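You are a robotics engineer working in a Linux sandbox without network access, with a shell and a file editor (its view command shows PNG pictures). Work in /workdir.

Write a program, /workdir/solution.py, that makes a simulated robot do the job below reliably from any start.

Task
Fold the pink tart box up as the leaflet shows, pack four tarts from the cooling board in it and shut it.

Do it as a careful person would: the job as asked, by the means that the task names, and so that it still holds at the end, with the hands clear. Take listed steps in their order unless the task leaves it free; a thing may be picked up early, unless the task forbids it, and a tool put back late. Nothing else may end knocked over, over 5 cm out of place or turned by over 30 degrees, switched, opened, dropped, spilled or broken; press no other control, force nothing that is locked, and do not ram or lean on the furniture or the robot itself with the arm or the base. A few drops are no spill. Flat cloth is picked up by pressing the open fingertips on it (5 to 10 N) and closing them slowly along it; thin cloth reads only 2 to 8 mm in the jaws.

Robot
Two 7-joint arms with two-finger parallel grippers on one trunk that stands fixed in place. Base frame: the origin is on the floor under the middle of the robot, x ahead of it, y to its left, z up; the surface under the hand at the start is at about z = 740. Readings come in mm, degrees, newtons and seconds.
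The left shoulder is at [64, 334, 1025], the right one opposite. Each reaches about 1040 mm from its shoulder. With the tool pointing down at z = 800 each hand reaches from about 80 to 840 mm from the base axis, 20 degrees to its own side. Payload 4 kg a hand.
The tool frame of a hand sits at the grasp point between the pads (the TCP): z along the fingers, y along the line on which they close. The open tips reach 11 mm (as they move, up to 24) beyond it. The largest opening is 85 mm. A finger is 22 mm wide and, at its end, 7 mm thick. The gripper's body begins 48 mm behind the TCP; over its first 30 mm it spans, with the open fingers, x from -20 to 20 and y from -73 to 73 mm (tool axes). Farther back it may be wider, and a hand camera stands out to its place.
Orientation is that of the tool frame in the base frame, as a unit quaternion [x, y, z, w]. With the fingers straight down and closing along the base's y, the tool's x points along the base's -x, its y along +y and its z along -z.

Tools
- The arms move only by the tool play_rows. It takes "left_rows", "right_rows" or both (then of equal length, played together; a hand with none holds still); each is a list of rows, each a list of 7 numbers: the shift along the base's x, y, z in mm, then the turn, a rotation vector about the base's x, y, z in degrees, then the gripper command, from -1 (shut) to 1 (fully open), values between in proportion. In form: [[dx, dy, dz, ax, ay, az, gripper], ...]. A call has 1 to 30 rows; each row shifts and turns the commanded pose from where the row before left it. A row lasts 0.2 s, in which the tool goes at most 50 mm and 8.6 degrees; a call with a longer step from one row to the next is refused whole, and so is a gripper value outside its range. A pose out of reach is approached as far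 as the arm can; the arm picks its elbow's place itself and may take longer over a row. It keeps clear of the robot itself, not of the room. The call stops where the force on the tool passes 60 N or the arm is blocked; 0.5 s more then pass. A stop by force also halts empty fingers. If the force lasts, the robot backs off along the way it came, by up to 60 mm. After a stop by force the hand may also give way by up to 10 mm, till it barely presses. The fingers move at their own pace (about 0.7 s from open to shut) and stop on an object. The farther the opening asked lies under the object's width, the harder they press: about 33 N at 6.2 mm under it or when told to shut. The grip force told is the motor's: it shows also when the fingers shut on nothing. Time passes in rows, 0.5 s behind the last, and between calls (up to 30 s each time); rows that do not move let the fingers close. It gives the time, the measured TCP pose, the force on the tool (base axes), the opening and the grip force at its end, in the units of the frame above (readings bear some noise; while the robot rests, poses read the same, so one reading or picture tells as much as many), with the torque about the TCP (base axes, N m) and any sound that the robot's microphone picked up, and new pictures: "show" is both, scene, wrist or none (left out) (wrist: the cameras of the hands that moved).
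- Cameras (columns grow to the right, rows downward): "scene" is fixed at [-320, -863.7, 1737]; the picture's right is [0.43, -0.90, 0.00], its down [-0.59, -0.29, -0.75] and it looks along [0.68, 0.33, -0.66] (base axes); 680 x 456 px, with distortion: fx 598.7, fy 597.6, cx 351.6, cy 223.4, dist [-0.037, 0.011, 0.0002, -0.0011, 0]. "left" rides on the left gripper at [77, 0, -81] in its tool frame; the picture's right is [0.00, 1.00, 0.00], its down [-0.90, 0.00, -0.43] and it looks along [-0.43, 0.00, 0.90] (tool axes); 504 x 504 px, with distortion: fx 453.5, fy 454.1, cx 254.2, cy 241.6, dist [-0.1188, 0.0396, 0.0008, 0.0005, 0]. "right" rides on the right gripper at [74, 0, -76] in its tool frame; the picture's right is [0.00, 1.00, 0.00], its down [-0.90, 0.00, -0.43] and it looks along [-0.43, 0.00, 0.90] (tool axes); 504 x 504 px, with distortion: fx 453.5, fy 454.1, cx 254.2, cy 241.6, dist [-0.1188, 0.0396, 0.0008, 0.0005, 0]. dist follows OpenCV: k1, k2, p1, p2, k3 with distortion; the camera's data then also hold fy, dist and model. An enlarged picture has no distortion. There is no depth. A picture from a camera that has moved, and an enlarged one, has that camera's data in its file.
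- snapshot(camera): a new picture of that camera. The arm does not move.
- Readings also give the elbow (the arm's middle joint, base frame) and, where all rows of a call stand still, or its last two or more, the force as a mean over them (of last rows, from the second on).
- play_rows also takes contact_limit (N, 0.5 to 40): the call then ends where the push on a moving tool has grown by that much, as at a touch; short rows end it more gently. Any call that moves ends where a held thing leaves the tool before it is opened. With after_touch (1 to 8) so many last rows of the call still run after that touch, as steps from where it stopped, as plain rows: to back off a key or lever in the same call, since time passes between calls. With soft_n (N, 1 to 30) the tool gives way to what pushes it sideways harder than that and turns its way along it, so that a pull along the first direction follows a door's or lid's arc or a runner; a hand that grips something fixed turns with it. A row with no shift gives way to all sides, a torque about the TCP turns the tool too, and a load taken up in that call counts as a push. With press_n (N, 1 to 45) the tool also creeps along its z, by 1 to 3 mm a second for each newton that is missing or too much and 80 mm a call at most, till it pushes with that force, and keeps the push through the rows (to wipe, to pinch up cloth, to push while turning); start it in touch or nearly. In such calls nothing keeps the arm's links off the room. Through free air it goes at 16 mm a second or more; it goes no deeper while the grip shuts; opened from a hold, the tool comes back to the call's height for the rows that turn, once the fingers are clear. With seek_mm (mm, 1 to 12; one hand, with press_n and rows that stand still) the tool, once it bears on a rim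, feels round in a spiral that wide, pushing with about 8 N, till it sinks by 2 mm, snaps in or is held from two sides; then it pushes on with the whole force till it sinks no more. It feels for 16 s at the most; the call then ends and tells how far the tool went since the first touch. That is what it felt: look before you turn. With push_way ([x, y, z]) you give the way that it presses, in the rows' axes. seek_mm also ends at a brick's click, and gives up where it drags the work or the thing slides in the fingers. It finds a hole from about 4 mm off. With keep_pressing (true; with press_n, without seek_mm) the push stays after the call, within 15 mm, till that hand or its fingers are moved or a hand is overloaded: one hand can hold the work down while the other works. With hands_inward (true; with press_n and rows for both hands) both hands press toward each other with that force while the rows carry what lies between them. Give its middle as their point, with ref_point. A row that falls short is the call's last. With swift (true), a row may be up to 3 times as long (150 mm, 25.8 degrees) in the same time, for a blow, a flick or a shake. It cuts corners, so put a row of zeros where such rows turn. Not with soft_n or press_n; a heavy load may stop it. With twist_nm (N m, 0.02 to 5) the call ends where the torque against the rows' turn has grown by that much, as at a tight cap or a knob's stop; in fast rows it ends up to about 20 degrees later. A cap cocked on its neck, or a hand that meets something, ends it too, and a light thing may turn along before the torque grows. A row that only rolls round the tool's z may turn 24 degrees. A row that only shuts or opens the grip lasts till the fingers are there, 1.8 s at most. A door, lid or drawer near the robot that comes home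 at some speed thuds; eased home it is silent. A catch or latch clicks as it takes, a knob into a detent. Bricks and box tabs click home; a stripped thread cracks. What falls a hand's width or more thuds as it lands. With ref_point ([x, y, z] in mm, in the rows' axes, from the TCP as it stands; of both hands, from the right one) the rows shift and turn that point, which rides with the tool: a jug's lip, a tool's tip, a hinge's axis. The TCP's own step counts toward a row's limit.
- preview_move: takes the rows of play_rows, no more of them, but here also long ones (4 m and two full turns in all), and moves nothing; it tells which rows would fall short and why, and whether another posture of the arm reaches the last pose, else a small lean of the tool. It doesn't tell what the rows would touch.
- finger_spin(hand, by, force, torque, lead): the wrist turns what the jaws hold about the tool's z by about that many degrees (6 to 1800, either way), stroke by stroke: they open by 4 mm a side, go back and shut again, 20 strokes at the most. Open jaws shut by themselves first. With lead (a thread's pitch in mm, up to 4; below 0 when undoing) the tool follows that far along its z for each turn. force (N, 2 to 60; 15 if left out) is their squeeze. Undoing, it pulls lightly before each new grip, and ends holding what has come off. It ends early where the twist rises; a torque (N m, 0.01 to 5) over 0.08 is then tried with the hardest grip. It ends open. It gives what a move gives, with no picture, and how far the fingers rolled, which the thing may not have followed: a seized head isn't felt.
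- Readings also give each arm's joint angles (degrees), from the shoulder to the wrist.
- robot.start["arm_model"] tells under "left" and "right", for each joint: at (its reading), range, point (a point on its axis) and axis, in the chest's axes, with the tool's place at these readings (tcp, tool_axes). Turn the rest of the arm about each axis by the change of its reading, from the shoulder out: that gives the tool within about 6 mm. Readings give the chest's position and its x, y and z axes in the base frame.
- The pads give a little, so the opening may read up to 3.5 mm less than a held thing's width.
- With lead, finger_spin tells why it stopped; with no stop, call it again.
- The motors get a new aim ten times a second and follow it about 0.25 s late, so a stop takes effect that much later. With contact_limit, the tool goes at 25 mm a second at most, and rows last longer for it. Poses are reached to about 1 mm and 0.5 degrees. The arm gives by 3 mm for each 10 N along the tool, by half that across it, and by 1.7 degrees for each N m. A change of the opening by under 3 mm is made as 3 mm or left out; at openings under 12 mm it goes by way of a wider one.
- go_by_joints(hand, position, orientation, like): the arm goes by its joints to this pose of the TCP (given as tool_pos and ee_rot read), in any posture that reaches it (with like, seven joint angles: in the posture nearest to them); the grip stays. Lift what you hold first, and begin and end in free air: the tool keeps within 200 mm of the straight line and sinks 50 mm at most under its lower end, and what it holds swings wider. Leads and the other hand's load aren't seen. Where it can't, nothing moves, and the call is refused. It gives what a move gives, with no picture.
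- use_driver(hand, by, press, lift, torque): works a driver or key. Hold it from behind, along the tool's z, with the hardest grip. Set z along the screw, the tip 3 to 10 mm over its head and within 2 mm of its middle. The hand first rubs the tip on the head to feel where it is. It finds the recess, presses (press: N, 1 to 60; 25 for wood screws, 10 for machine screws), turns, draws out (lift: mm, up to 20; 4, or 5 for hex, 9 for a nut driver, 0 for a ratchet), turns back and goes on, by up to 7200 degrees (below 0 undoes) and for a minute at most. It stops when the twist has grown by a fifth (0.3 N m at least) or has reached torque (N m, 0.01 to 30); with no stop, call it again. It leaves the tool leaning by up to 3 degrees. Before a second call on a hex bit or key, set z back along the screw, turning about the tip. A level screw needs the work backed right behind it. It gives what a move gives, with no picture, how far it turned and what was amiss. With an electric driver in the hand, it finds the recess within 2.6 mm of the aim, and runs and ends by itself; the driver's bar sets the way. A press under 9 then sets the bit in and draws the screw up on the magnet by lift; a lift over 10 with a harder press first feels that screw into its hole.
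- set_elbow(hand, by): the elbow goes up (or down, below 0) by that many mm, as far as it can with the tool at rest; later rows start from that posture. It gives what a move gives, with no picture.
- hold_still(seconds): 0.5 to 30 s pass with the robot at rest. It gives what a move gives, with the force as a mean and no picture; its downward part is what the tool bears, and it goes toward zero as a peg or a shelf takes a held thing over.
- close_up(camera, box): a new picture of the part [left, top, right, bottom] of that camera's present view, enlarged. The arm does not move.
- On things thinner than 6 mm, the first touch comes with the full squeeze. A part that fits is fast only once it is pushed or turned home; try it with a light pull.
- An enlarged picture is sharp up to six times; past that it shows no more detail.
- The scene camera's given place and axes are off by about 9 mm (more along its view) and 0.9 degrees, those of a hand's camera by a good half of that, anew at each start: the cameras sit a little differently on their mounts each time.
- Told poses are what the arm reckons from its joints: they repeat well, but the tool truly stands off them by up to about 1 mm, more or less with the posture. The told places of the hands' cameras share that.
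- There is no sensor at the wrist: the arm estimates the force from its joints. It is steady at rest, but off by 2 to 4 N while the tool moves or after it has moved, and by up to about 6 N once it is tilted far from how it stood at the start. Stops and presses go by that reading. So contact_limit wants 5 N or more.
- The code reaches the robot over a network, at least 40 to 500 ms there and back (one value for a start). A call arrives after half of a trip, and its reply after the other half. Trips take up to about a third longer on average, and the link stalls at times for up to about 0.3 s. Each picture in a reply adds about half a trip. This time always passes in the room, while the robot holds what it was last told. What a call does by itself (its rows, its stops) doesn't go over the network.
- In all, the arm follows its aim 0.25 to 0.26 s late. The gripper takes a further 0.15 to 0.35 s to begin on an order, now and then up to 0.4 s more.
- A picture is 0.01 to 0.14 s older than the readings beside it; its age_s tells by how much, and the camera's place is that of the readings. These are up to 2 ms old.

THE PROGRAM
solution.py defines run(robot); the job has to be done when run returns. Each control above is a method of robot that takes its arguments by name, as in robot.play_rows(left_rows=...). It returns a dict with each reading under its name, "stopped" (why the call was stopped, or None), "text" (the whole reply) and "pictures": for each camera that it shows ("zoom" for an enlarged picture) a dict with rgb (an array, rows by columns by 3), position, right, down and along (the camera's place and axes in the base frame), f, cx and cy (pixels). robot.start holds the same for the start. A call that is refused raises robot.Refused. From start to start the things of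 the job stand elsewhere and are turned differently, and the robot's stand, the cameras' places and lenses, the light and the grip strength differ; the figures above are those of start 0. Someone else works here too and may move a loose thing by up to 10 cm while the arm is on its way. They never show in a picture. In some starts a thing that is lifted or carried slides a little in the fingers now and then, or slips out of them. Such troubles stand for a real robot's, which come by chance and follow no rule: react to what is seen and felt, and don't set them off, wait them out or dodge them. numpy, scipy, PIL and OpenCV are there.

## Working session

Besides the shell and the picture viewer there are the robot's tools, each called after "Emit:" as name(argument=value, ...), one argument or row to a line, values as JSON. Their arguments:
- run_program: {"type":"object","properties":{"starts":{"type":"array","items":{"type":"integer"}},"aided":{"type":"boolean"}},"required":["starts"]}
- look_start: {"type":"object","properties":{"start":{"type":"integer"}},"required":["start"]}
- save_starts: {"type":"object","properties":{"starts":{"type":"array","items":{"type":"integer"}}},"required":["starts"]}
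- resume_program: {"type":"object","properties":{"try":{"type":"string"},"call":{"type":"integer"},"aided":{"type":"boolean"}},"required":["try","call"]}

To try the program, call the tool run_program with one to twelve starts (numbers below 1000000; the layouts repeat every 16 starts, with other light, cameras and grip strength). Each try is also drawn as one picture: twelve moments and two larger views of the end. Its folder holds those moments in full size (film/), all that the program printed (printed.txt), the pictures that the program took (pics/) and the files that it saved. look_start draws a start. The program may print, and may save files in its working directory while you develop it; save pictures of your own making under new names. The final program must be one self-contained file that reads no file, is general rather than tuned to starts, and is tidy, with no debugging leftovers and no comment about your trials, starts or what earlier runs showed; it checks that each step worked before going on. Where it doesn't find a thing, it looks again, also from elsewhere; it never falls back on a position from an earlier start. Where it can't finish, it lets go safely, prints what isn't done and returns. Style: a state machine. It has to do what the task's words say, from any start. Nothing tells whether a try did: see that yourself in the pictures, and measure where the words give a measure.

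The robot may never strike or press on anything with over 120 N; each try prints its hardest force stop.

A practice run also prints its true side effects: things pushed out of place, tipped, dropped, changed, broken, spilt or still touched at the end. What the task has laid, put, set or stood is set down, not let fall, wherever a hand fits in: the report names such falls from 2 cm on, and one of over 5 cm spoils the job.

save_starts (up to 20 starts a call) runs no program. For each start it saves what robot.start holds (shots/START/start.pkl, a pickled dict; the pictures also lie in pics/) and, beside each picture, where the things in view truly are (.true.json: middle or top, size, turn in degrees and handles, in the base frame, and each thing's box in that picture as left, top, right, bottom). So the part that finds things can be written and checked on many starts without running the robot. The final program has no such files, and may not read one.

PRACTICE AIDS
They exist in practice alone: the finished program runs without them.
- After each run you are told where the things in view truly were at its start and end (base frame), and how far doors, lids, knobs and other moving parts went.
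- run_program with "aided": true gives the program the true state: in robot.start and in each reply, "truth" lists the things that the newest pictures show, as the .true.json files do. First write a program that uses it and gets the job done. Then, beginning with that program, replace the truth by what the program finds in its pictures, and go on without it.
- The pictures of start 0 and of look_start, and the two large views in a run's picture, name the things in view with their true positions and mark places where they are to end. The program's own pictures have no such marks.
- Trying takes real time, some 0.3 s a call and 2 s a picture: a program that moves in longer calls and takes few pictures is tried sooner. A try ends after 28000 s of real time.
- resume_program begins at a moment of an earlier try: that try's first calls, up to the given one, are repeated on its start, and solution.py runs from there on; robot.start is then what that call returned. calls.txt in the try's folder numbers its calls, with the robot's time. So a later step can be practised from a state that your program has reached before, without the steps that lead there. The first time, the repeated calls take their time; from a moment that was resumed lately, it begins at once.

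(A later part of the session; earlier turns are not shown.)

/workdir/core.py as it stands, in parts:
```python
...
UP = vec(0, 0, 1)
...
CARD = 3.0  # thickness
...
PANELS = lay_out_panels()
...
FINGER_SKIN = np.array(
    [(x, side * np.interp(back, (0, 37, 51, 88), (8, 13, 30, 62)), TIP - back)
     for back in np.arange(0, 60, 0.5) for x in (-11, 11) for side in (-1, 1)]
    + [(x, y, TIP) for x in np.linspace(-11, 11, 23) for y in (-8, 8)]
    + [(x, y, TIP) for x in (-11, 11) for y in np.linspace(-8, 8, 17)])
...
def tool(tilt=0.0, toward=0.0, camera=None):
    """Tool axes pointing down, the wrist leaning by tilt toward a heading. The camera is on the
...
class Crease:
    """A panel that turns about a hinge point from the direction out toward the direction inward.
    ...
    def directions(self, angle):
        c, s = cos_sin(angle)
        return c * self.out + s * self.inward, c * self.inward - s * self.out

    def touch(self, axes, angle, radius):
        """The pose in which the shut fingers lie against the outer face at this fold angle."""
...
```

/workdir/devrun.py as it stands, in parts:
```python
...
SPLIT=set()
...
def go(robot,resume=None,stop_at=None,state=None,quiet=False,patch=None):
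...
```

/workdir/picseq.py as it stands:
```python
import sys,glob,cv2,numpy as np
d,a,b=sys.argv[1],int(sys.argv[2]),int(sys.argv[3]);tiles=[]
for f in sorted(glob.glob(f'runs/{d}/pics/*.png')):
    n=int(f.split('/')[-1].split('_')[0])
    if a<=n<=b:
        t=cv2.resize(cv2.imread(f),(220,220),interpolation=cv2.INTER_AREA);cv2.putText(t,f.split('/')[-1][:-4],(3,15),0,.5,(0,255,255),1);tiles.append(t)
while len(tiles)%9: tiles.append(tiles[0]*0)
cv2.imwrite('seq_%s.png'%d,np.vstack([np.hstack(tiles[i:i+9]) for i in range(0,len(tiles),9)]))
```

View /workdir/runs/098_start232/film.png

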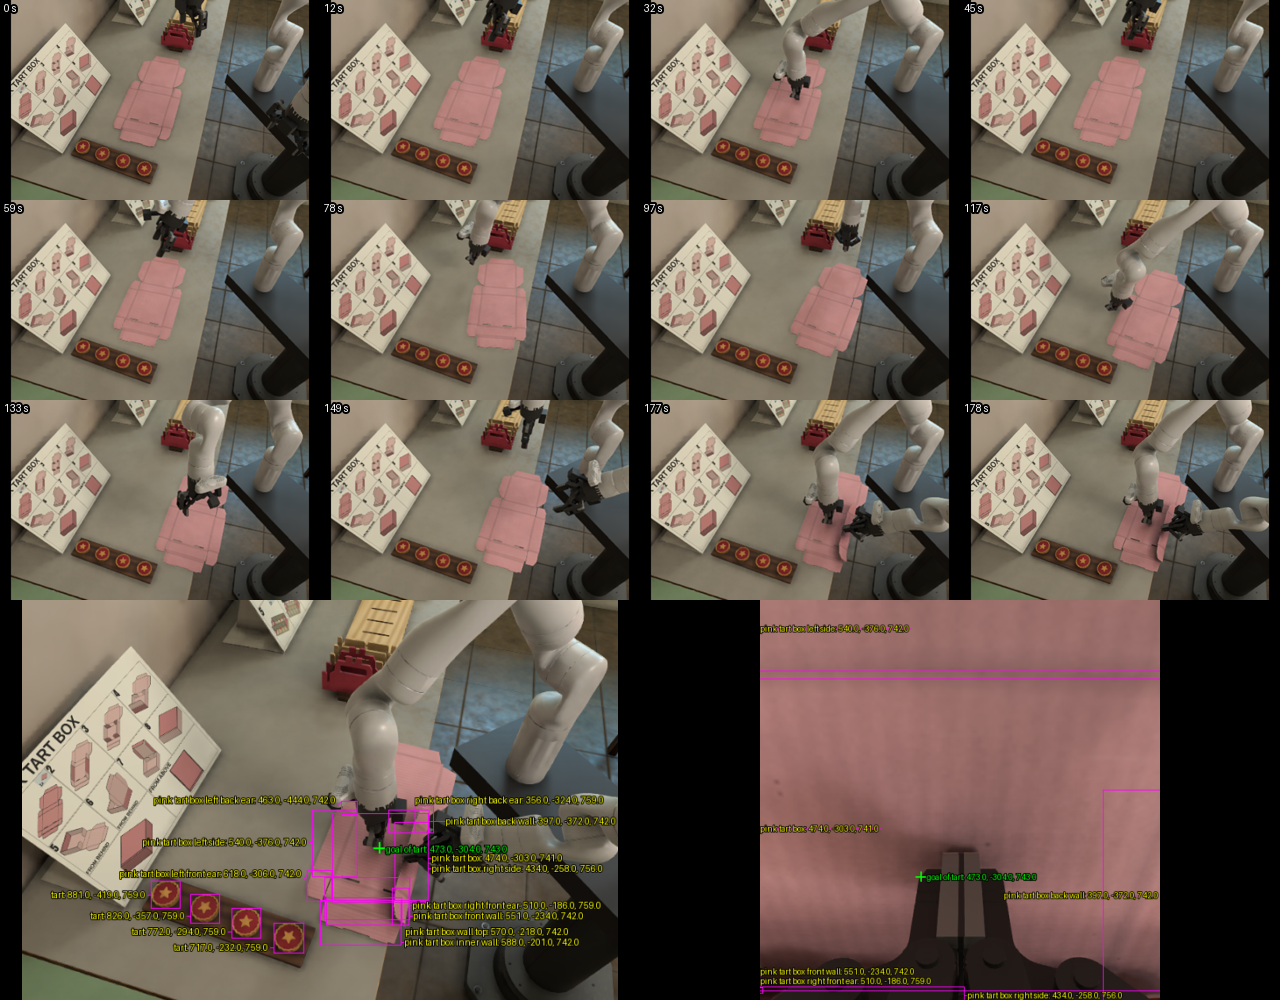

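```bash
cd /workdir && grep -n "HOLDING_FORCES" solution.py | head -2; grep -n "overfold" runs/086_start88/log.txt | head -8 | cut -c1-260; python picseq.py 097_start234 300 620; grep -n "def fold_right_wing" -A16 solution.py; sed -n 978,988p solution.py
```

```text
978:HOLDING_FORCES = 34, 28, 23
1235:        for force in HOLDING_FORCES:
102:94 t192 overfold:1226<lift_from_below:1270<fold:1252 L22 tip[39.8, -9.8, 30.8] F[15.9, -1.8, 7.6] w0.0g18.0 j7=82/56/29/105/4/-24/-34,el514 | box[-3.1, -0.7] -1.2 RS143 RBE-16 RFE-16
103:95 t194 overfold:1229<lift_from_below:1270<fold:1252 L3 tip[37.5, -9.7, 28.3] F[17.6, -1.4, 9.8] w0.0g18.1 j7=82/57/29/104/4/-24/-34,el512 | box[-4.5, -0.7] -1.2 RS148 RBE-32 RFE-32
104:96 t195 overfold:1229<lift_from_below:1270<fold:1252 L3 tip[33.7, -9.5, 27.0] F[11.7, -1.5, 5.8] w0.0g18.5 j7=82/57/29/104/4/-24/-34,el509 | box[-4.5, -0.7] -1.2 RS154 RBE-55 RFE-55
105:97 t196 overfold:1229<lift_from_below:1270<fold:1252 L3 tip[32.2, -9.7, 26.4] F[8.7, -1.4, 4.3] w0.0g17.6 j7=82/58/29/103/4/-24/-34,el508 | box[-4.5, -0.7] -1.2 RS156 RBE-62 RFE-62
106:98 t198 overfold:1229<lift_from_below:1270<fold:1252 L3 tip[32.7, -9.7, 27.0] F[6.3, -1.5, 3.1] w0.0g18.3 j7=82/58/29/104/4/-24/-34,el508 | box[-4.5, -0.7] -1.2 RS154 RBE-59 RFE-59
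107:99 t202 wait:652<overfold:1230<lift_from_below:1270 L0 tip[32.6, -9.8, 27.2] F[6.1, -1.6, 3.0] w0.0g18.1 j7=82/58/29/104/4/-24/-34,el508 R0 tip[-16.7, 19.1, 3.9] F[-0.2, 3.4, 32.8] w0.0g18.4 j7=-1/40/4/110/-13/35/-32,el607 | box[-4.5, -0.7] -1.2 RS154 RBE-
108:100 t204 overfold:1232<lift_from_below:1270<fold:1252 L6 tip[112.7, -10.1, 79.5] F[0.7, -1.0, 0.2] w0.0g22.7 j7=89/47/33/119/2/-27/-32,el569 | box[-4.5, -0.7] -1.2 RS91 RBE-31 RFE-31
135:127 t254 overfold:1226<lift_by_edge:1317<fold:1252 R11 tip[-59.1, 44.9, 25.2] F[-7.2, 3.0, 11.6] w0.0g17.9 j7=-2/36/6/112/-6/31/-35,el624 | box[-0.2, 0.0] -0.2 LS142 LBE-15 LFE-15 RS91 RBE-31 RFE-31
1758:    def fold_right_wing(self):
1759-        self.hold(self.right, -20, 215, 8, 180)
1760-        self.look(self.left, 190)
1761-        self.fold('right wing', self.left, 190, self.lift_from_below)
1762-        return 'raise_lid'
1763-
1764-    def raise_lid(self):
1765-        """Set the back wall's crease, so that the lid stays off the table."""
1766-        self.hold(self.right, -20, -25, 8, 180)
1767-        self.look(self.left, 110)
1768-        with self.working_on(self.left, 80, {'back wall': range(70)}):
1769-            self.raise_wall('back wall', 5)
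1770-        if self.state['back wall'] < 25:
1771-            raise Failure('the lid did not stay up')
1772-        return 'check_box'
1773-
1774-    def check_box(self):
HOLDING_FORCES = 34, 28, 23

# A panel is folded to its peak angle, at most to the utmost, so that it springs back to its rest
# angle; the least angle is good enough. Folding a side that far bends its ears back.
Fold = namedtuple('Fold', 'least rest peak utmost')
FOLDS = {'side': Fold(87, 91, 155, 172), 'front ear': Fold(77, 83, 146, 172),
         'back ear': Fold(88, 93, 162, 172), 'wing': Fold(91, 96, 162, 172),
         'flap': Fold(54, 65, 115, 126)}
KEPT_SHARE = 0.6  # of each further degree of the peak, the part that stays
EARS_BENT_BACK = -32.0
```

View /workdir/seq_097_start234.png

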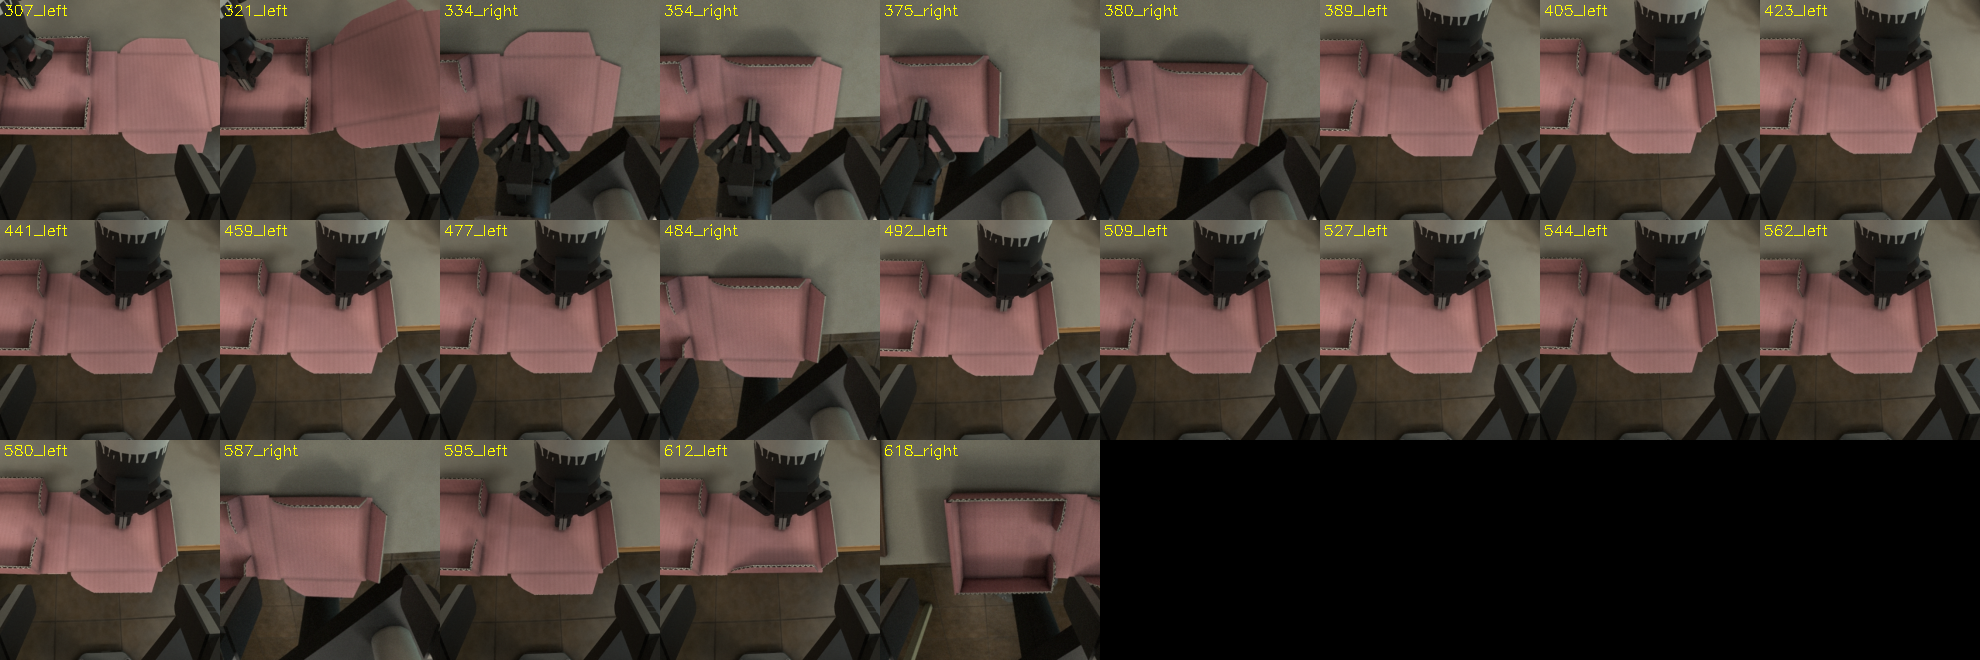

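```bash
cd /workdir && cat devrun.py | cut -c1-220 | head -120; cat dv.py; cat lg.py; grep -n "class Crease" -B32 -A40 solution.py
```

```text
import sys,pickle,time,traceback,json
sys.path.insert(0,'/workdir')
import dv
from core import *
import core,clear
TN={'flap':'lid flap','left wing':'left lid wing','right wing':'right lid wing'}
SH={'front wall':'FW','wall top':'WT','inner wall':'IW','back wall':'BW','lid':'LID','flap':'FL','left side':'LS','right side':'RS','left back ear':'LBE','right back ear':'RBE','left front ear':'LFE','right front ear':'R
SPLIT=set()
class Done(BaseException): pass
class Proxy:
    def __init__(s,robot,n=0,start=None):
        s.r=robot;s.n=n;s.Refused=robot.Refused;s.start={**(start or {}),**robot.start};s.truth={};s.tarts=[];s.job=None
        s.f=open('log.txt','a');s.take(robot.start);s.clock=s.start['clock']
    def take(s,r):
        for t in r.get('truth') or []: s.truth[t['name']]=t
        ts=[t for t in r.get('truth') or [] if t['name']=='tart']
        if ts: s.tarts=ts
    def log(s,*a):
        print(*a,file=s.f,flush=True)
    def tbox(s):
        t=s.truth.get('pink tart box')
        return t and Frame((*t['centre'][:2],740),t['yaw'])
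    def tang(s,n): return s.truth.get('pink tart box '+TN.get(n,n),{}).get('now')
    def angles(s):
        return ' '.join(f'{SH[n]}{s.tang(n):.0f}' for n in HINGES if s.tang(n) is not None and abs(s.tang(n))>1.5)
    def __getattr__(s,name):
        def call(**k):
            fr=sys._getframe(1);names=[]
            while fr and len(names)<3:
                if fr.f_code.co_filename.endswith(('core.py','solution.py')) and fr.f_code.co_name not in('move','note','step','run','picture'): names.append(f'{fr.f_code.co_name}:{fr.f_lineno}')
                fr=fr.f_back
            if name=='play_rows' and len(k)==1 and names and names[0].split(':')[0] in SPLIT and len(next(iter(k.values())))>4:
                (key,rows),=k.items()
                for i in range(0,len(rows),2):
                    r=call(**{key:rows[i:i+2]});s.job.readings.update(r)
                    if r['stopped']: break
                return r
            t0=time.time()
            try: r=getattr(s.r,name)(**k)
            except s.Refused as e:
                s.log('REFUSED',name,names,e);raise
            t1=time.process_time();s.n+=1;s.take(r);s.clock=r.get('clock',s.clock)
            line=f'{s.n} t{s.clock:.0f} {"<".join(names)}'
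            if name=='snapshot': line+=' snap '+k['camera']
            B=s.job.box
            if name=='preview_move':
                if 'fall short' in r['text']: s.log(line,'PREVIEW',r['text'][:230].replace('\n',' '))
                return r
            for h in('left','right'):
                if h+'_rows' in k or k.get('hand')==h or (name=='hold_still' and np.linalg.norm(r[h+'_force'])>5):
                    p=vec(*r[h+'_tool_pos']);R=Rotation.from_quat(r[h+'_ee_rot']).as_matrix()
                    line+=f' {h[0].upper()}{len(k.get(h+"_rows",[]))} tip{np.round(B.from_base(p+R[:,2]*tip_length(min(r[h+"_width"],85))),1).tolist()} F{np.round(vec(*r[h+"_force"])@B.axes,1).tolist()} w{r[h+"_width"]}g
            T=s.tbox()
            if T: line+=f' | box{np.round(B.from_base(T.origin)[:2],1).tolist()} {wrap(T.yaw-B.yaw):.1f} {s.angles()}'
            if name=='play_rows': line+=''.join(' ~'+x for x in clear.report(s.start,s.job.readings,r,k))
            if name=='play_rows' and names and names[0].startswith('travel') and T:
                g=clear.card_gap({**s.job.state,**{n:s.tang(n) for n in HINGES if s.tang(n) is not None and 0}},s.job.readings,r,k)
                if g[0]<14: line+=' ~CARD %.0f row%d %s %s'%g
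            if r.get('stopped'): line+=' STOP '+r['stopped'][:160]
            line+=''.join(' !'+l[:220] for l in r.get('text','').splitlines() if 'heard' in l or 'out of reach' in l)
            s.log(line)
            return r
        return call
class Dev(Job):
    stop_at=None;quiet=False
    def errs(s):
        p=s.robot;T=p.tbox()
        if not T: return ' '.join(f'{SH[n]}{s.state[n]:.0f}' for n in HINGES if abs(s.state[n])>1.5)
        return f'err{np.round(s.box.from_base(T.origin),1).tolist()} {wrap(T.yaw-s.box.yaw):.1f} '+' '.join(f'{SH[n]}{s.state[n]:.0f}/{p.tang(n) if p.tang(n) is None else round(p.tang(n))}' for n in HINGES if abs(s.state
    def picture(s,camera):
        v=super().picture(camera)
        p=s.robot
        pickle.dump(dict(camera=camera,picture=v.picture,hidden=[c for a in (s.left,s.right) for c in a.outline(whole=a.side!=camera)],state=dict(s.state),truth=dict(p.truth),tarts=p.tarts),open(f'view_{p.n:04d}.pkl','wb
        return v
    def __init__(s,robot):
        super().__init__(robot);inner=s.sight.track
        def track(view):
            scans=s.sight.unsure
            pickle.dump((dict(s.state),scans),open(f'scan_{robot.n:04d}.pkl','wb'))
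            t=time.process_time();ok=inner(view)
            s.robot.log('   track',ok,f'{time.process_time()-t:.1f}s',s.errs(),'| est',' '.join(f'{SH[n]}{s.state[n]:.0f}' for r in scans for n in r))
            return ok
        s.sight.track=track
    def dump(s,state):
        d={k:v for k,v in s.__dict__.items() if k not in('robot','left','right','readings','sight','carrier') and not callable(v)}
        d['arms']={a.side:{k:v for k,v in a.__dict__.items() if k not in('robot','readings','other','check_load')} for a in(s.left,s.right)}
        d['unsure']=s.sight.unsure;d['carrier']=s.carrier and s.carrier.side;d['readings']={k:v for k,v in s.readings.items() if k!='pictures'};d['next']=state;d['truth']=s.robot.truth
        pickle.dump(d,open(f'state_{s.robot.n:04d}.pkl','wb'))
    def load(s,d):
        d=dict(d)
        for side,a in d.pop('arms').items(): getattr(s,side).__dict__.update(a)
        s.state.update(d.pop('state'));s.sight.unsure=d.pop('unsure',());c=d.pop('carrier');s.carrier=c and getattr(s,c);d.pop('readings');s.robot.truth={**d.pop('truth'),**s.robot.truth}
        n=d.pop('next');s.__dict__.update({k:v for k,v in d.items() if k not in('stop_at','quiet')});return n
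    def step(s,state):
        s.dump(state)
        edge='' if s.table is None else f'edge {s.edge_at(-130):.0f},{s.edge_at(130):.0f}'
        line=f'== c{s.robot.n} t{s.robot.clock:.0f} {state} {s.errs()} {edge} | {s.robot.angles()}'
        s.robot.log(line)
        if not s.quiet: print(line[3:])
        if state==s.stop_at: raise Done
        try: return super().step(state)
        except Failure as e:
            s.robot.log('FAILURE',state,e)
            if s.quiet: print(f'c{s.robot.n}',end=' ')
            raise
def go(robot,resume=None,stop_at=None,state=None,quiet=False,patch=None):
    if resume:
        import glob
        d=pickle.load(open(glob.glob(f'/workdir/runs/{resume[0]}*/state_{resume[1]:04d}.pkl')[0],'rb'))
        p=Proxy(robot,resume[1],d['readings']);j=Dev(p);first=j.load(d)
    else:
        p=Proxy(robot);j=Dev(p);first='find_box'
    p.job=j;j.stop_at=stop_at;j.quiet=quiet
    if patch: patch(j)
    t=time.time()
    try: j.run(state or first)
    except Done: pass
    except Exception: print(traceback.format_exc()[-900:])
    print(f'end c{p.n} t{p.clock:.0f} real {time.time()-t:.0f}s',j.errs(),'|',p.angles())
def auto(robot,run,call=None,**k):
import glob,pickle,sys,json
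src=''.join(open(f).read() for f in sorted(glob.glob('/workdir/src/[a-z]_*.py')))
import os
if not os.path.exists('/workdir/core.py') or open('/workdir/core.py').read()!=src:
    open(f'/workdir/core.{os.getpid()}','w').write(src);os.replace(f'/workdir/core.{os.getpid()}','/workdir/core.py')
from core import *
np.set_printoptions(precision=2,suppress=True,linewidth=180)
def overlay(sight,view,scale=2):
    view.mount(sight.state)
    im=cv2.resize(np.asarray(view.picture['rgb'])[...,::-1],None,fx=scale,fy=scale,interpolation=cv2.INTER_CUBIC).copy()
    im[cv2.resize(view.clear,None,fx=scale,fy=scale)<0.5]//=2
    c,px,n=sight.card.contours(Card.placements(sight.state),view,np.arange(len(sight.card.owner)))
    for p in px: cv2.circle(im,tuple(np.round(((p+0.5)*scale-0.5)*8).astype(int)),10,(0,255,0),-1,cv2.LINE_AA,3)
    return im
def tile(ims,n,f='/workdir/v/s.png'):
    h=max(i.shape[0] for i in ims);w=max(i.shape[1] for i in ims)
    out=np.zeros((h*((len(ims)+n-1)//n),w*n,3),np.uint8)
    for k,i in enumerate(ims): out[k//n*h:k//n*h+i.shape[0],k%n*w:k%n*w+i.shape[1]]=i
    cv2.imwrite(f,out)
TN={'flap':'lid flap','left wing':'left lid wing','right wing':'right lid wing'}
def load(run,n):
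    d=pickle.load(open(glob.glob(f'/workdir/runs/{run}*/view_{n:04d}.pkl')[0],'rb'))
    s=Sight(740);s.state.update(d['state']);v=View(d['camera'],d['picture'],d['hidden']);v.mount(s.state)
    t={n:d['truth'].get('pink tart box '+TN.get(n,n),{}).get('now',s.state[n]) for n in HINGES}
    b=d['truth'].get('pink tart box')
    if b: t.update(x=b['centre'][0],y=b['centre'][1],yaw=b['yaw'])
    return s,v,t,d
import sys,glob,re
run=sys.argv[1];a=int(sys.argv[2]) if len(sys.argv)>2 else 0;b=int(sys.argv[3]) if len(sys.argv)>3 else 9999
full=len(sys.argv)>4
last={};n=0
for l in open(glob.glob(f'/workdir/runs/{run}*/log.txt')[0]):
    l=l.rstrip().replace(', ',',')
    m=re.match(r'(?:== c)?(\d+) ',l)
    if m: n=int(m.group(1))
    if '| ' in l and 'track' not in l:
        h,t=l.split('| ',1) if l.count('| ') else (l,'')
        toks=t.split(' ');out=[]
        for k in toks:
            m2=re.fullmatch(r'([A-Z]{2,3})(-?\d+)',k)
            if m2:
                if last.get(m2.group(1))!=m2.group(2): out.append(k)
                last[m2.group(1)]=m2.group(2)
            else: out.append(k)
        l=h+'|'+' '.join(out)
    l=re.sub(r'^(\d+) t\d+ ([^ <]+)(<[^ <]+)?(<[^ ]+)?',lambda m:m.group(1)+' '+m.group(2)+(m.group(3) or '').split(':')[0],l)
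    l=re.sub(r' j7=\S+','',l) if not full else l
    if a<=n<=b and (full or not('snap' in l or ('travel' in l and 'STOP' not in l and '!' not in l and '~' not in l))): print(l[:300 if '~' in l or '!' in l or 'PREV' in l else 190])
545-    return np.sqrt(57.5 ** 2 - (opening / 2 - 5.7) ** 2) - 32.8
546-
547-
548-def tool(tilt=0.0, toward=0.0, camera=None):
549-    """Tool axes pointing down, the wrist leaning by tilt toward a heading. The camera is on the
550-    upper side unless its heading is given."""
551-    c, s = cos_sin(tilt)
552-    z = -(heading(toward) * s + UP * c)
553-    x = heading(toward + 180 if camera is None else camera)
554-    x = unit(x - z * (x @ z))
555-    return np.stack([x, np.cross(z, x), z], 1)
556-
557-
558-def lowest_point(axes):
559-    """From the TCP to the middle of the lowest part of the shut fingertips."""
560-    corners = TIP_CORNERS @ axes.T
561-    weights = np.exp(5 * (corners[:, 2].min() - corners[:, 2]))
562-    return weights @ corners / weights.sum()
563-
564-
565-def jaws(upper, lower, x, lean):
566-    """The pose that sets the two fingertips' corners at these (y, z) places of the plane at x,
567-    with the wrist leaning toward +x."""
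568-    upper, lower = vec(x, *upper), vec(x, *lower)
569-    opening = np.linalg.norm(upper - lower)
570-    ahead = np.cross(upper - lower, (1, 0, 0)) / opening
571-    c, s = cos_sin(lean)
572-    z, camera = ahead * c - vec(s, 0, 0), -ahead * s - vec(c, 0, 0)
573-    axes = np.stack([camera, np.cross(z, camera), z], 1)
574-    return Pose((upper + lower) / 2 - axes @ vec(-11, 0, tip_length(opening)), axes, opening)
575-
576-
577:class Crease:
578-    """A panel that turns about a hinge point from the direction out toward the direction inward.
579-    No part of it lies beyond length, above top or past right."""
580-
581-    def __init__(self, hinge, out, inward, length, top=np.inf, right=np.inf):
582-        self.hinge, self.out, self.inward = vec(*hinge), vec(*out), vec(*inward)
583-        self.length, self.limits = length, vec(right, np.inf, top)
584-
585-    def directions(self, angle):
586-        c, s = cos_sin(angle)
587-        return c * self.out + s * self.inward, c * self.inward - s * self.out
588-
589-    def touch(self, axes, angle, radius):
590-        """The pose in which the shut fingers lie against the outer face at this fold angle."""
591-        along, normal = self.directions(angle)
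592-        axis = np.cross(along, normal)
593-        corners = TIP_CORNERS @ axes.T
594-        weights = np.exp(corners @ normal / 2)
595-        position = (along * (radius - weights @ corners @ along / weights.sum())
596-                    - axis * (axes[:, 2] @ axis) * TIP)
597-        skin = position + FINGER_SKIN @ axes.T
598-        skin = skin[(skin @ along <= self.length) & (skin + self.hinge <= self.limits).all(1)]
599-        return Pose(self.hinge + position - normal * ((skin @ normal).max() + CARD / 2), axes)
600-
601-    def angle_at(self, pose):
602-        """The fold angle to which the shut fingers push the panel in this pose."""
603-        skin = pose.position + FINGER_SKIN @ pose.axes.T - self.hinge
604-        u, v = skin @ self.out, skin @ self.inward
605-        radii = np.maximum(np.hypot(u, v), CARD)
606-        angles = np.degrees(np.arctan2(v, u) + np.arcsin(CARD / 2 / radii))
607-        return angles[radii <= self.length].max(initial=0)
608-
609-
610-def shifted(pose, *shift):
611-    return pose._replace(position=pose.position + shift)
612-
613-
614-def backed(pose, distance):
615-    return pose._replace(position=pose.position - pose.axes[:, 2] * distance)
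616-
617-
```

```bash
cd /workdir && cat > solution.py <<'EOF'
import sys;sys.path.insert(0,'/workdir')
import devrun
def run(robot): devrun.go(robot, stop_at='raise_lid', quiet=True)
EOF
```

```text
(no output)
```

Emit:
run_program(
  starts=[234],
  aided=true,
)

```text
start 234: the program ran to its end; ended at 878 s after 502 calls; force stops 0; side effects: tart box lid is still touched; picture: runs/099_start234/film.png
truly, at the start (base frame, mm): pink tart box middle [564.0, -453.0, 741.0], turned 141.0 degrees; tart middle [765.0, -262.0, 759.0], turned 71.0 degrees; pink tart box inside top [563.0, -454.0, 743.0], turned 141.0 degrees; tart middle [719.0, -193.0, 759.0], turned 108.0 degrees; tart middle [674.0, -124.0, 759.0], turned 145.0 degrees; tart middle [811.0, -331.0, 759.0], turned 34.0 degrees; press base middle [590.0, 428.0, 832.0], turned -45.0 degrees; pink tart box right back ear middle [424.0, -471.0, 741.0], turned to 0.0 degrees (shut 90.0, open 0.0); pink tart box back wall middle [499.0, -533.0, 741.0], turned to -0.0 degrees (shut 90.0, open 0.0); pink tart box right lid wing middle [367.0, -556.0, 741.0], turned to 0.0 degrees (shut 90.0, open 0.0); pink tart box lid middle [438.0, -610.0, 741.0], turned to 0.0 degrees (shut 90.0, open 0.0); pink tart box right side middle [488.0, -391.0, 741.0], turned to 0.0 degrees (shut 90.0, open 0.0); pink tart box left back ear middle [576.0, -594.0, 741.0], turned to 0.0 degrees (shut 90.0, open 0.0); pink tart box left lid wing middle [505.0, -667.0, 741.0], turned to 0.0 degrees (shut 90.0, open 0.0); pink tart box lid flap middle [379.0, -682.0, 741.0], turned to 0.0 degrees (shut 90.0, open 0.0); pink tart box left side middle [641.0, -514.0, 741.0], turned to 0.0 degrees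 (shut 90.0, open 0.0)
truly, at the end (base frame, mm): pink tart box middle [491.0, -280.0, 747.0], turned 134.0 degrees; tart middle [765.0, -262.0, 759.0], turned 71.0 degrees; pink tart box inside top [489.0, -282.0, 749.0], turned 134.0 degrees; tart middle [719.0, -193.0, 759.0], turned 108.0 degrees; tart middle [674.0, -124.0, 759.0], turned 145.0 degrees; tart middle [811.0, -331.0, 759.0], turned 34.0 degrees; pink tart box lid middle [345.0, -420.0, 741.0], turned to 0.0 degrees (shut 90.0, open 0.0); pink tart box left lid wing middle [392.0, -472.0, 758.0], turned to 96.5 degrees (shut 90.0, open 0.0); pink tart box lid flap middle [284.0, -478.0, 756.0], turned to 60.3 degrees (shut 90.0, open 0.0); pink tart box right lid wing middle [294.0, -370.0, 758.0], turned to 92.9 degrees (shut 90.0, open 0.0); pink tart box back wall middle [416.0, -352.0, 741.0], turned to 3.9 degrees (shut 90.0, open 0.0); pink tart box left back ear middle [470.0, -372.0, 763.0], turned to 92.5 degrees (shut 90.0, open 0.0); pink tart box right back ear middle [397.0, -298.0, 763.0], turned to 89.2 degrees (shut 90.0, open 0.0); pink tart box left side middle [543.0, -337.0, 769.0], turned to 89.7 degrees (shut 90.0, open 0.0); pink tart box right side middle [437.0, -226.0, 769.0], turned to 89.7 degrees (shut 90.0, open 0.0); pink tart box wall top middle [545.0, -228.0, 796.0], turned to 81.3 degrees (shut 90.0, open 0.0)
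truly, parts that move: pink tart box right back ear turns from 90 (shut) to 0 (open) degrees: 0 at the start, -67.4 to 155.1 on the way, 89.2 at the end; pink tart box back wall turns from 90 (shut) to 0 (open) degrees: -0 at the start, -0 to 89.7 on the way, 3.9 at the end; pink tart box right lid wing turns from 90 (shut) to 0 (open) degrees: 0 at the start, 0 to 156.7 on the way, 92.9 at the end; pink tart box lid turns from 90 (shut) to 0 (open) degrees: 0 at the start, -2.5 to 0.2 on the way, 0 at the end; pink tart box right side turns from 90 (shut) to 0 (open) degrees: 0 at the start, 0 to 157 on the way, 89.7 at the end; pink tart box left back ear turns from 90 (shut) to 0 (open) degrees: 0 at the start, -66 to 160 on the way, 92.5 at the end; pink tart box left lid wing turns from 90 (shut) to 0 (open) degrees: 0 at the start, 0 to 163 on the way, 96.5 at the end; pink tart box lid flap turns from 90 (shut) to 0 (open) degrees: 0 at the start, 0 to 106.9 on the way, 60.3 at the end
c437 fold_right_wing: the right wing does not stay folded
end c502 t878 real 491s err[-2.6, -2.0, 1.6] 0.2 WT84/81 LID-3/0 FL65/60 RBE86/89 | FW89 WT81 IW98 BW4 FL60 LS90 LBE92 LFE90 LW96 RS90 RBE89 RFE90 RW93
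```

```bash
cd /workdir && cp good_097.py solution.py; n=$(grep "== .*fold_right_wing" runs/099_start234/log.txt | head -1 | sed 's/== c\([0-9]*\).*/\1/'); echo $n; python lg.py 099_start234 $n $((n+45)) | head -50
```

```text
339
   track True 0.5s err[-1.8,-1.3,1.6] -0.5 WT84/81 FL64/61 | est FL64
== c339 t596 fold_right_wing err[-1.8,-1.3,1.6] -0.5 WT84/81 BW7/1 LID-9/0 FL64/61 edge 48,46 |
340 rise:819<park L4 tip[5.6,172.6,80.1] F[-1.0,-0.9,0.2] w0.0g16.6 |box[3.1,-0.6] -0.5
   track True 0.2s err[0.3,0.4,1.6] 0.4 WT84/81 BW7/3 LID-5/0 FL63/61 | est
347 touches:732<press_down R2 tip[-10.0,213.1,6.4] F[0.7,0.2,2.0] w0.0g14.7 |box[0.3,0.4] 0.4
348 press_down:1238<hold R6 tip[-10.0,213.8,4.3] F[3.7,2.4,34.3] w0.0g11.5 |box[0.3,0.4] 0.4 RBE89
349 press_down:1240<hold R3 tip[-10.0,213.8,4.3] F[2.4,1.2,31.9] w0.0g10.8 |box[0.3,0.4] 0.4
351 lift_elbow:810<travel L0 tip[181.1,-64.2,131.5] F[0.0,-1.0,1.3] w0.0g16.7 |box[0.3,0.4] 0.4 !left hand out of reach,approached as far as the arm can: row 1
   track True 0.2s err[-2.5,-1.3,1.6] 0.3 WT84/81 LID-7/0 FL65/61 | est
356 lift_from_below:1296<fold L2 tip[122.7,162.3,-38.3] F[1.3,-0.5,0.9] w0.0g12.7 |box[-2.5,-1.3] 0.3
357 touches:732<lift_from_below L1 tip[95.2,172.0,-51.9] F[2.0,-0.4,1.8] w0.0g13.0 |box[-2.5,-1.3] 0.3
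358 overfold:1255<lift_from_below L25 tip[43.1,172.1,19.7] F[0.6,-1.4,1.2] w0.0g13.1 |box[-2.5,-1.3] 0.3 RW7
359 overfold:1258<lift_from_below L3 tip[43.3,171.9,20.5] F[-0.1,-1.0,0.6] w0.0g12.8 |box[-2.5,-1.3] 0.3
360 overfold:1258<lift_from_below L3 tip[43.3,171.9,20.2] F[0.2,-1.1,0.4] w0.0g13.0 |box[-2.5,-1.3] 0.3
361 overfold:1258<lift_from_below L3 tip[43.3,171.9,20.4] F[-0.0,-1.1,0.6] w0.0g12.7 |box[-2.5,-1.3] 0.3
362 overfold:1258<lift_from_below L3 tip[43.3,171.9,20.4] F[0.1,-0.9,0.5] w0.0g12.5 |box[-2.5,-1.3] 0.3
363 wait:656<overfold R0 tip[-12.7,212.0,4.3] F[2.2,1.5,33.8] w0.0g10.7 |box[-2.5,-1.3] 0.3 FL60
364 overfold:1261<lift_from_below L6 tip[107.5,171.1,72.0] F[0.0,-0.4,0.7] w0.0g12.8 |box[-2.5,-1.3] 0.3
365 rise:819<look L2 tip[108.4,172.2,114.1] F[0.7,-1.6,1.8] w0.0g12.8 |box[-2.5,-1.3] 0.3
367 lift_elbow:810<travel L0 tip[108.1,172.0,114.0] F[-0.6,-0.8,1.7] w0.0g13.3 |box[-2.5,-1.3] 0.3 !left hand out of reach,approached as far as the arm can: row 1
   track True 0.5s err[-2.9,-1.0,1.6] 0.1 WT84/81 LID-7/0 FL65/60 | est RW6
371 lift_elbow:810<travel L0 tip[123.6,189.1,194.7] F[0.5,-0.9,1.4] w84.8g0.1 |box[-2.9,-1.0] 0.1 !left hand out of reach,approached as far as the arm can: row 1
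373 lift_from_below:1296<fold L2 tip[129.0,162.4,-36.6] F[1.3,-0.5,0.6] w0.0g15.7 |box[-2.9,-1.0] 0.1
374 touches:732<lift_from_below L1 tip[101.7,172.0,-49.9] F[0.2,-1.0,2.3] w0.0g15.4 |box[-2.9,-1.0] 0.1
375 overfold:1255<lift_from_below L24 tip[43.4,172.2,18.7] F[0.5,-1.1,1.8] w0.0g14.8 |box[-2.9,-1.0] 0.1 RW8
376 overfold:1258<lift_from_below L3 tip[43.6,171.9,20.3] F[1.6,-1.5,1.8] w0.0g15.7 |box[-2.9,-1.0] 0.1
377 overfold:1258<lift_from_below L3 tip[43.7,172.0,20.1] F[1.7,-1.7,2.1] w0.0g15.4 |box[-2.9,-1.0] 0.1
378 overfold:1258<lift_from_below L3 tip[43.7,172.0,20.2] F[1.7,-1.8,2.0] w0.0g15.0 |box[-2.9,-1.0] 0.1
379 overfold:1258<lift_from_below L3 tip[43.7,172.0,20.2] F[1.9,-1.7,1.9] w0.0g15.1 |box[-2.9,-1.0] 0.1
380 wait:656<overfold R0 tip[-12.7,212.3,4.3] F[1.9,1.1,33.5] w0.0g10.4 |box[-2.9,-1.0] 0.1
381 overfold:1261<lift_from_below L6 tip[108.4,171.7,71.1] F[0.7,-0.1,1.5] w0.0g14.8 |box[-2.9,-1.0] 0.1
382 rise:819<look L2 tip[108.0,171.7,113.6] F[0.2,-1.4,1.2] w0.0g15.5 |box[-2.9,-1.0] 0.1
384 lift_elbow:810<travel L0 tip[107.9,171.6,113.7] F[1.3,-0.4,1.9] w0.0g14.9 |box[-2.9,-1.0] 0.1 !left hand out of reach,approached as far as the arm can: row 1
```

```bash
cd /workdir && sed -n 528,546p solution.py && cat > t_wing.py <<'EOF'
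from dv import *
def reach(name,y):
    o=PANELS[name].outline; h=PANELS[name].hinge[0]
    if 'wing' in name: return np.interp(y,[130.5,132.5,139.5,151,170,257.7,271.2],[72,80,89,98,107.3,107.3,72])-h
    return np.full(np.shape(y),PANELS[name].length)
for name,y,hd,less in (('right side',-10,0,7),('right wing',172,-40,7),('right wing',172,-40,10),('right wing',180,-40,7),('right wing',172,-20,7)):
    p=PANELS[name];c=Crease((p.hinge[0],y,CARD/2),p.out,UP,p.length);axes=tool(50,hd);out=[]
    for a in range(-10,165,14):
        pose=c.touch(axes,a,p.length-less);skin=pose.position+FINGER_SKIN@axes.T-c.hinge
        al,n=c.directions(a);depth=-(skin@n)-CARD/2;r=skin@al
        m=reach(name,skin[:,1]+y)-r
        near=depth<2.0
        k=np.argmax(np.where(near,m,-99))
        out.append(f'{a}:{m[k]:.1f}@{skin[k,1]+y:.0f}')
    print(name,y,hd,less,' '.join(out))
EOF
python t_wing.py; grep -n "overfold:12[0-9]*<lift_from" runs/099_start234/log.txt | tail -7 | cut -c1-150;  grep "track" runs/099_start234/log.txt | cut -c1-110 | tail -32
```

```text
NEAREST, FARTHEST = 290.0, 690.0  # the wrist's distance from its shoulder
COLUMN, LINK = 165.0, 150.0  # the wrist's least distance from the other arm's column and links

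# What a pose leaves out stays as it is, so an empty pose is a row that stands still.
Pose = namedtuple('Pose', 'position axes opening', defaults=(None, None, None))
PAUSE = Pose()

TIP_CORNERS = np.array([(x, y, TIP) for x in (-11, 11) for y in (-8, 8)])
FINGER_SKIN = np.array(
    [(x, side * np.interp(back, (0, 37, 51, 88), (8, 13, 30, 62)), TIP - back)
     for back in np.arange(0, 60, 0.5) for x in (-11, 11) for side in (-1, 1)]
    + [(x, y, TIP) for x in np.linspace(-11, 11, 23) for y in (-8, 8)]
    + [(x, y, TIP) for x in (-11, 11) for y in np.linspace(-8, 8, 17)])


def tip_length(opening):
    """How far the fingertips reach beyond the TCP at this opening."""
    return np.sqrt(57.5 ** 2 - (opening / 2 - 5.7) ** 2) - 32.8

right side -10 0 7 -10:1.9@-19 4:2.6@-1 18:4.7@-18 32:7.0@-18 46:7.2@-18 60:7.7@-18 74:8.1@-18 88:8.5@-18 102:10.4@-18 116:13.4@-2 130:18.0@-2 144:8.9@-18 158:8.0@-18
right wing 172 -40 7 -10:-29.3@173 4:-3.2@160 18:0.7@165 32:5.1@169 46:7.4@170 60:7.7@170 74:8.0@170 88:8.8@169 102:10.6@168 116:15.1@163 130:10.1@164 144:7.3@165 158:9.4@167
right wing 172 -40 10 -10:-26.3@173 4:-4.8@157 18:-0.7@163 32:3.9@167 46:10.4@170 60:10.7@170 74:11.0@170 88:11.8@169 102:13.6@168 116:18.1@163 130:13.1@164 144:10.3@165 158:12.4@167
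right wing 180 -40 7 -10:-29.3@181 4:0.7@168 18:2.9@173 32:5.6@177 46:7.4@178 60:7.9@178 74:8.2@178 88:9.2@177 102:11.6@176 116:18.5@171 130:12.9@172 144:9.7@173 158:10.6@175
right wing 172 -20 7 -10:-3.1@161 4:-1.1@163 18:1.4@165 32:6.7@169 46:6.6@170 60:6.6@170 74:6.7@171 88:7.4@166 102:8.3@166 116:11.0@165 130:16.5@169 144:9.8@171 158:10.5@176
484:491 t861 overfold:1255<lift_from_below:1299<fold:1281 L22 tip[44.1, 174.5, 23.0] F[4.9, -1.1, 3.4] w0.0g16.1 j7=34/69/-46/91/150/16/-100,el437 | b
485:492 t862 overfold:1258<lift_from_below:1299<fold:1281 L3 tip[41.5, 174.5, 21.3] F[3.8, -0.2, 3.3] w0.0g15.8 j7=34/70/-46/91/152/16/-102,el436 | bo
486:493 t863 overfold:1258<lift_from_below:1299<fold:1281 L3 tip[41.5, 174.5, 21.3] F[3.8, -0.2, 3.2] w0.0g15.8 j7=34/70/-46/91/152/16/-102,el437 | bo
487:494 t865 overfold:1258<lift_from_below:1299<fold:1281 L3 tip[41.5, 174.5, 21.3] F[3.7, -0.3, 3.1] w0.0g15.7 j7=34/70/-46/91/152/16/-102,el437 | bo
488:495 t866 overfold:1258<lift_from_below:1299<fold:1281 L3 tip[41.5, 174.5, 21.3] F[3.8, -0.3, 3.2] w0.0g15.7 j7=34/70/-46/91/152/16/-102,el437 | bo
489:496 t869 wait:656<overfold:1259<lift_from_below:1299 R0 tip[-11.4, 213.8, 4.1] F[2.0, 0.7, 32.5] w0.0g11.4 j7=-18/34/8/127/-17/26/-6,el631 | box[-
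490:497 t871 overfold:1261<lift_from_below:1299<fold:1281 L6 tip[108.2, 171.6, 70.5] F[0.8, -0.8, 0.7] w0.0g15.6 j7=31/61/-50/105/150/23/-105,el491 | 
   track True 0.1s err[-0.9, -0.1, 1.6] -0.6 RBE-41/-33 | est 
   track True 2.5s err[-0.1, -0.2, 1.6] 0.3 RBE-39/-33 | est LS92 LBE-34 LFE-36
   track True 1.3s err[-0.9, -0.2, 1.6] -0.5  | est LS85 LBE93
   track True 1.3s err[-0.4, -0.3, 1.6] -0.4  | est RS85 RBE90
   track True 0.1s err[-0.3, 0.9, 1.6] -0.2  | est 
   track True 0.1s err[-0.6, -0.1, 1.6] -0.2  | est 
   track True 1.4s err[-0.3, 0.7, 1.6] -0.3  | est LS85 LFE85
   track True 1.4s err[-0.7, -0.4, 1.6] -0.4  | est RS85 RFE84
   track True 0.3s err[-1.1, 0.2, 1.6] -0.4  | est LS92
   track True 0.3s err[-0.7, 0.3, 1.6] -0.4  | est RS92
   track True 0.1s err[-1.1, 0.2, 1.6] -0.2  | est 
   track True 0.2s err[-1.1, 0.7, 1.6] -0.3  | est 
   track True 0.7s err[-0.8, -0.4, 1.6] 0.0  | est FW51
   track True 3.0s err[-1.8, 0.6, 1.6] 0.1 WT26/81 IW100/98 | est FW90 WT26 IW100
   track True 0.1s err[-0.4, 0.3, 1.6] 0.2 WT84/81 | est 
   track True 0.2s err[-0.8, 0.1, 1.6] 0.1 WT84/81 | est 
   track True 1.1s err[-3.3, -0.0, 1.6] -0.3 WT84/81 BW40/35 LID-11/0 | est BW40
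   track True 0.2s err[-0.9, 0.3, 1.6] -0.2 WT84/81 | est 
   track True 0.5s err[-1.2, -0.7, 1.6] -0.1 WT84/81 | est LW97
   track True 0.5s err[-1.8, -1.3, 1.6] -0.5 WT84/81 FL64/61 | est FL64
   track True 0.2s err[0.3, 0.4, 1.6] 0.4 WT84/81 BW7/3 LID-5/0 FL63/61 | est 
   track True 0.2s err[-2.5, -1.3, 1.6] 0.3 WT84/81 LID-7/0 FL65/61 | est 
   track True 0.5s err[-2.9, -1.0, 1.6] 0.1 WT84/81 LID-7/0 FL65/60 | est RW6
   track True 0.5s err[-2.3, -0.6, 1.6] 0.2 WT84/81 LID-7/0 FL65/60 RBE87/89 | est RW9
   track True 0.5s err[-1.8, -0.9, 1.6] 0.3 WT84/81 LID-6/0 FL64/60 RBE87/89 RW12/8 | est RW12
   track True 0.5s err[-2.8, -1.6, 1.6] 0.3 WT84/81 LID-6/0 FL64/60 RW12/8 | est RW12
   track True 0.5s err[-2.7, -1.7, 1.6] 0.2 WT84/81 LID-6/0 FL64/60 RW12/8 | est RW12
   track True 0.2s err[-1.0, -0.6, 1.6] 0.2 WT84/81 | est 
   track True 0.2s err[-2.2, -1.9, 1.6] 0.4 WT84/81 LID-4/0 FL63/60 RBE87/89 RW11/8 | est 
   track True 0.5s err[-2.7, -1.8, 1.6] 0.2 WT84/81 LID-4/0 FL64/60 LBE90/92 RBE86/89 | est RW9
   track True 0.5s err[-2.7, -1.2, 1.6] 0.2 WT84/81 LID-3/0 FL64/60 LBE90/92 RBE85/89 | est RW9
   track True 0.5s err[-2.6, -2.0, 1.6] 0.2 WT84/81 LID-3/0 FL65/60 RBE86/89 | est RW93
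```

```bash
cd /workdir && sed -n '/^def auto/,$p' devrun.py | cut -c1-250; cat > solution.py <<'EOF'
import sys;sys.path.insert(0,'/workdir')
import devrun
devrun.SPLIT.add('overfold')
def patch(j):
    inner=j.overfold
    def once(*a):
        inner(*a); raise devrun.Done
    j.overfold=once
def run(robot): devrun.go(robot, resume=('099_start234',339), stop_at='raise_lid', quiet=True, patch=patch)
EOF
```

```text
def auto(robot,run,call=None,**k):
    """resume from the newest state pickle of the try whose joint readings at its start match"""
    import glob,os
    best=None
    for f in glob.glob(f'/workdir/runs/{run}_start*/state_*.pkl'):
        n=int(f[-8:-4])
        if not 100<n<(call or 999): continue
        d=pickle.load(open(f,'rb'))['readings']
        e=abs(d['clock']-robot.start['clock'])+np.abs(np.array(d['left_joint angles'])-robot.start['left_joint angles']).sum()
        if best is None or e<best[0]: best=e,f.split('/')[-2],n
    print('resumed',best)
    go(robot,resume=best[1:],**k)
```

Emit:
resume_program(
  try="099_start234",
  call=339,
  aided=true,
)

```text
start 234: the program ran to its end; ended at 648 s after 39 calls; force stops 0; side effects: tart box lid is still touched; picture: runs/100_start234/film.png
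truly, at the start (base frame, mm): pink tart box middle [564.0, -453.0, 741.0], turned 141.0 degrees; tart middle [765.0, -262.0, 759.0], turned 71.0 degrees; pink tart box inside top [563.0, -454.0, 743.0], turned 141.0 degrees; tart middle [719.0, -193.0, 759.0], turned 108.0 degrees; tart middle [674.0, -124.0, 759.0], turned 145.0 degrees; tart middle [811.0, -331.0, 759.0], turned 34.0 degrees; press base middle [590.0, 428.0, 832.0], turned -45.0 degrees; pink tart box right back ear middle [424.0, -471.0, 741.0], turned to 0.0 degrees (shut 90.0, open 0.0); pink tart box back wall middle [499.0, -533.0, 741.0], turned to -0.0 degrees (shut 90.0, open 0.0); pink tart box right lid wing middle [367.0, -556.0, 741.0], turned to 0.0 degrees (shut 90.0, open 0.0); pink tart box lid middle [438.0, -610.0, 741.0], turned to 0.0 degrees (shut 90.0, open 0.0); pink tart box right side middle [488.0, -391.0, 741.0], turned to 0.0 degrees (shut 90.0, open 0.0); pink tart box left back ear middle [576.0, -594.0, 741.0], turned to 0.0 degrees (shut 90.0, open 0.0); pink tart box left lid wing middle [505.0, -667.0, 741.0], turned to 0.0 degrees (shut 90.0, open 0.0); pink tart box lid flap middle [379.0, -682.0, 741.0], turned to 0.0 degrees (shut 90.0, open 0.0); pink tart box left side middle [641.0, -514.0, 741.0], turned to 0.0 degrees (shut 90.0, open 0.0)
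truly, at the end (base frame, mm): pink tart box middle [491.0, -281.0, 746.0], turned 133.0 degrees; tart middle [765.0, -262.0, 759.0], turned 71.0 degrees; pink tart box inside top [489.0, -282.0, 747.0], turned 133.0 degrees; tart middle [719.0, -193.0, 759.0], turned 108.0 degrees; tart middle [674.0, -124.0, 759.0], turned 145.0 degrees; tart middle [811.0, -331.0, 759.0], turned 34.0 degrees; pink tart box lid middle [344.0, -419.0, 741.0], turned to 0.0 degrees (shut 90.0, open 0.0); pink tart box left lid wing middle [390.0, -472.0, 758.0], turned to 96.7 degrees (shut 90.0, open 0.0); pink tart box lid flap middle [283.0, -477.0, 756.0], turned to 60.5 degrees (shut 90.0, open 0.0); pink tart box right lid wing middle [282.0, -356.0, 743.0], turned to 7.1 degrees (shut 90.0, open 0.0); pink tart box back wall middle [416.0, -351.0, 741.0], turned to 2.9 degrees (shut 90.0, open 0.0); pink tart box right back ear middle [397.0, -297.0, 763.0], turned to 89.4 degrees (shut 90.0, open 0.0); pink tart box left back ear middle [470.0, -372.0, 763.0], turned to 92.6 degrees (shut 90.0, open 0.0); pink tart box right side middle [437.0, -226.0, 767.0], turned to 89.8 degrees (shut 90.0, open 0.0); pink tart box left side middle [542.0, -337.0, 767.0], turned to 89.9 degrees (shut 90.0, open 0.0); pink tart box wall top middle [546.0, -228.0, 793.0], turned to 81.2 degrees (shut 90.0, open 0.0)
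truly, parts that move: pink tart box right back ear turns from 90 (shut) to 0 (open) degrees: 0 at the start, -67.4 to 155.1 on the way, 89.4 at the end; pink tart box back wall turns from 90 (shut) to 0 (open) degrees: -0 at the start, -0 to 89.7 on the way, 2.9 at the end; pink tart box right lid wing turns from 90 (shut) to 0 (open) degrees: 0 at the start, 0 to 23 on the way, 7.1 at the end; pink tart box lid turns from 90 (shut) to 0 (open) degrees: 0 at the start, -2.5 to 0.2 on the way, 0 at the end; pink tart box right side turns from 90 (shut) to 0 (open) degrees: 0 at the start, 0 to 157 on the way, 89.8 at the end; pink tart box left back ear turns from 90 (shut) to 0 (open) degrees: 0 at the start, -66 to 160 on the way, 92.6 at the end; pink tart box left lid wing turns from 90 (shut) to 0 (open) degrees: 0 at the start, 0 to 163 on the way, 96.7 at the end; pink tart box lid flap turns from 90 (shut) to 0 (open) degrees: 0 at the start, 0 to 106.9 on the way, 60.5 at the end
end c378 t648 real 27s err[-3.1, -1.1, 1.6] -0.4 WT84/81 LID-7/0 FL65/60 RW0/7 | FW89 WT81 IW98 BW3 FL60 LS90 LBE93 LFE90 LW97 RS90 RBE89 RFE90 RW7
```

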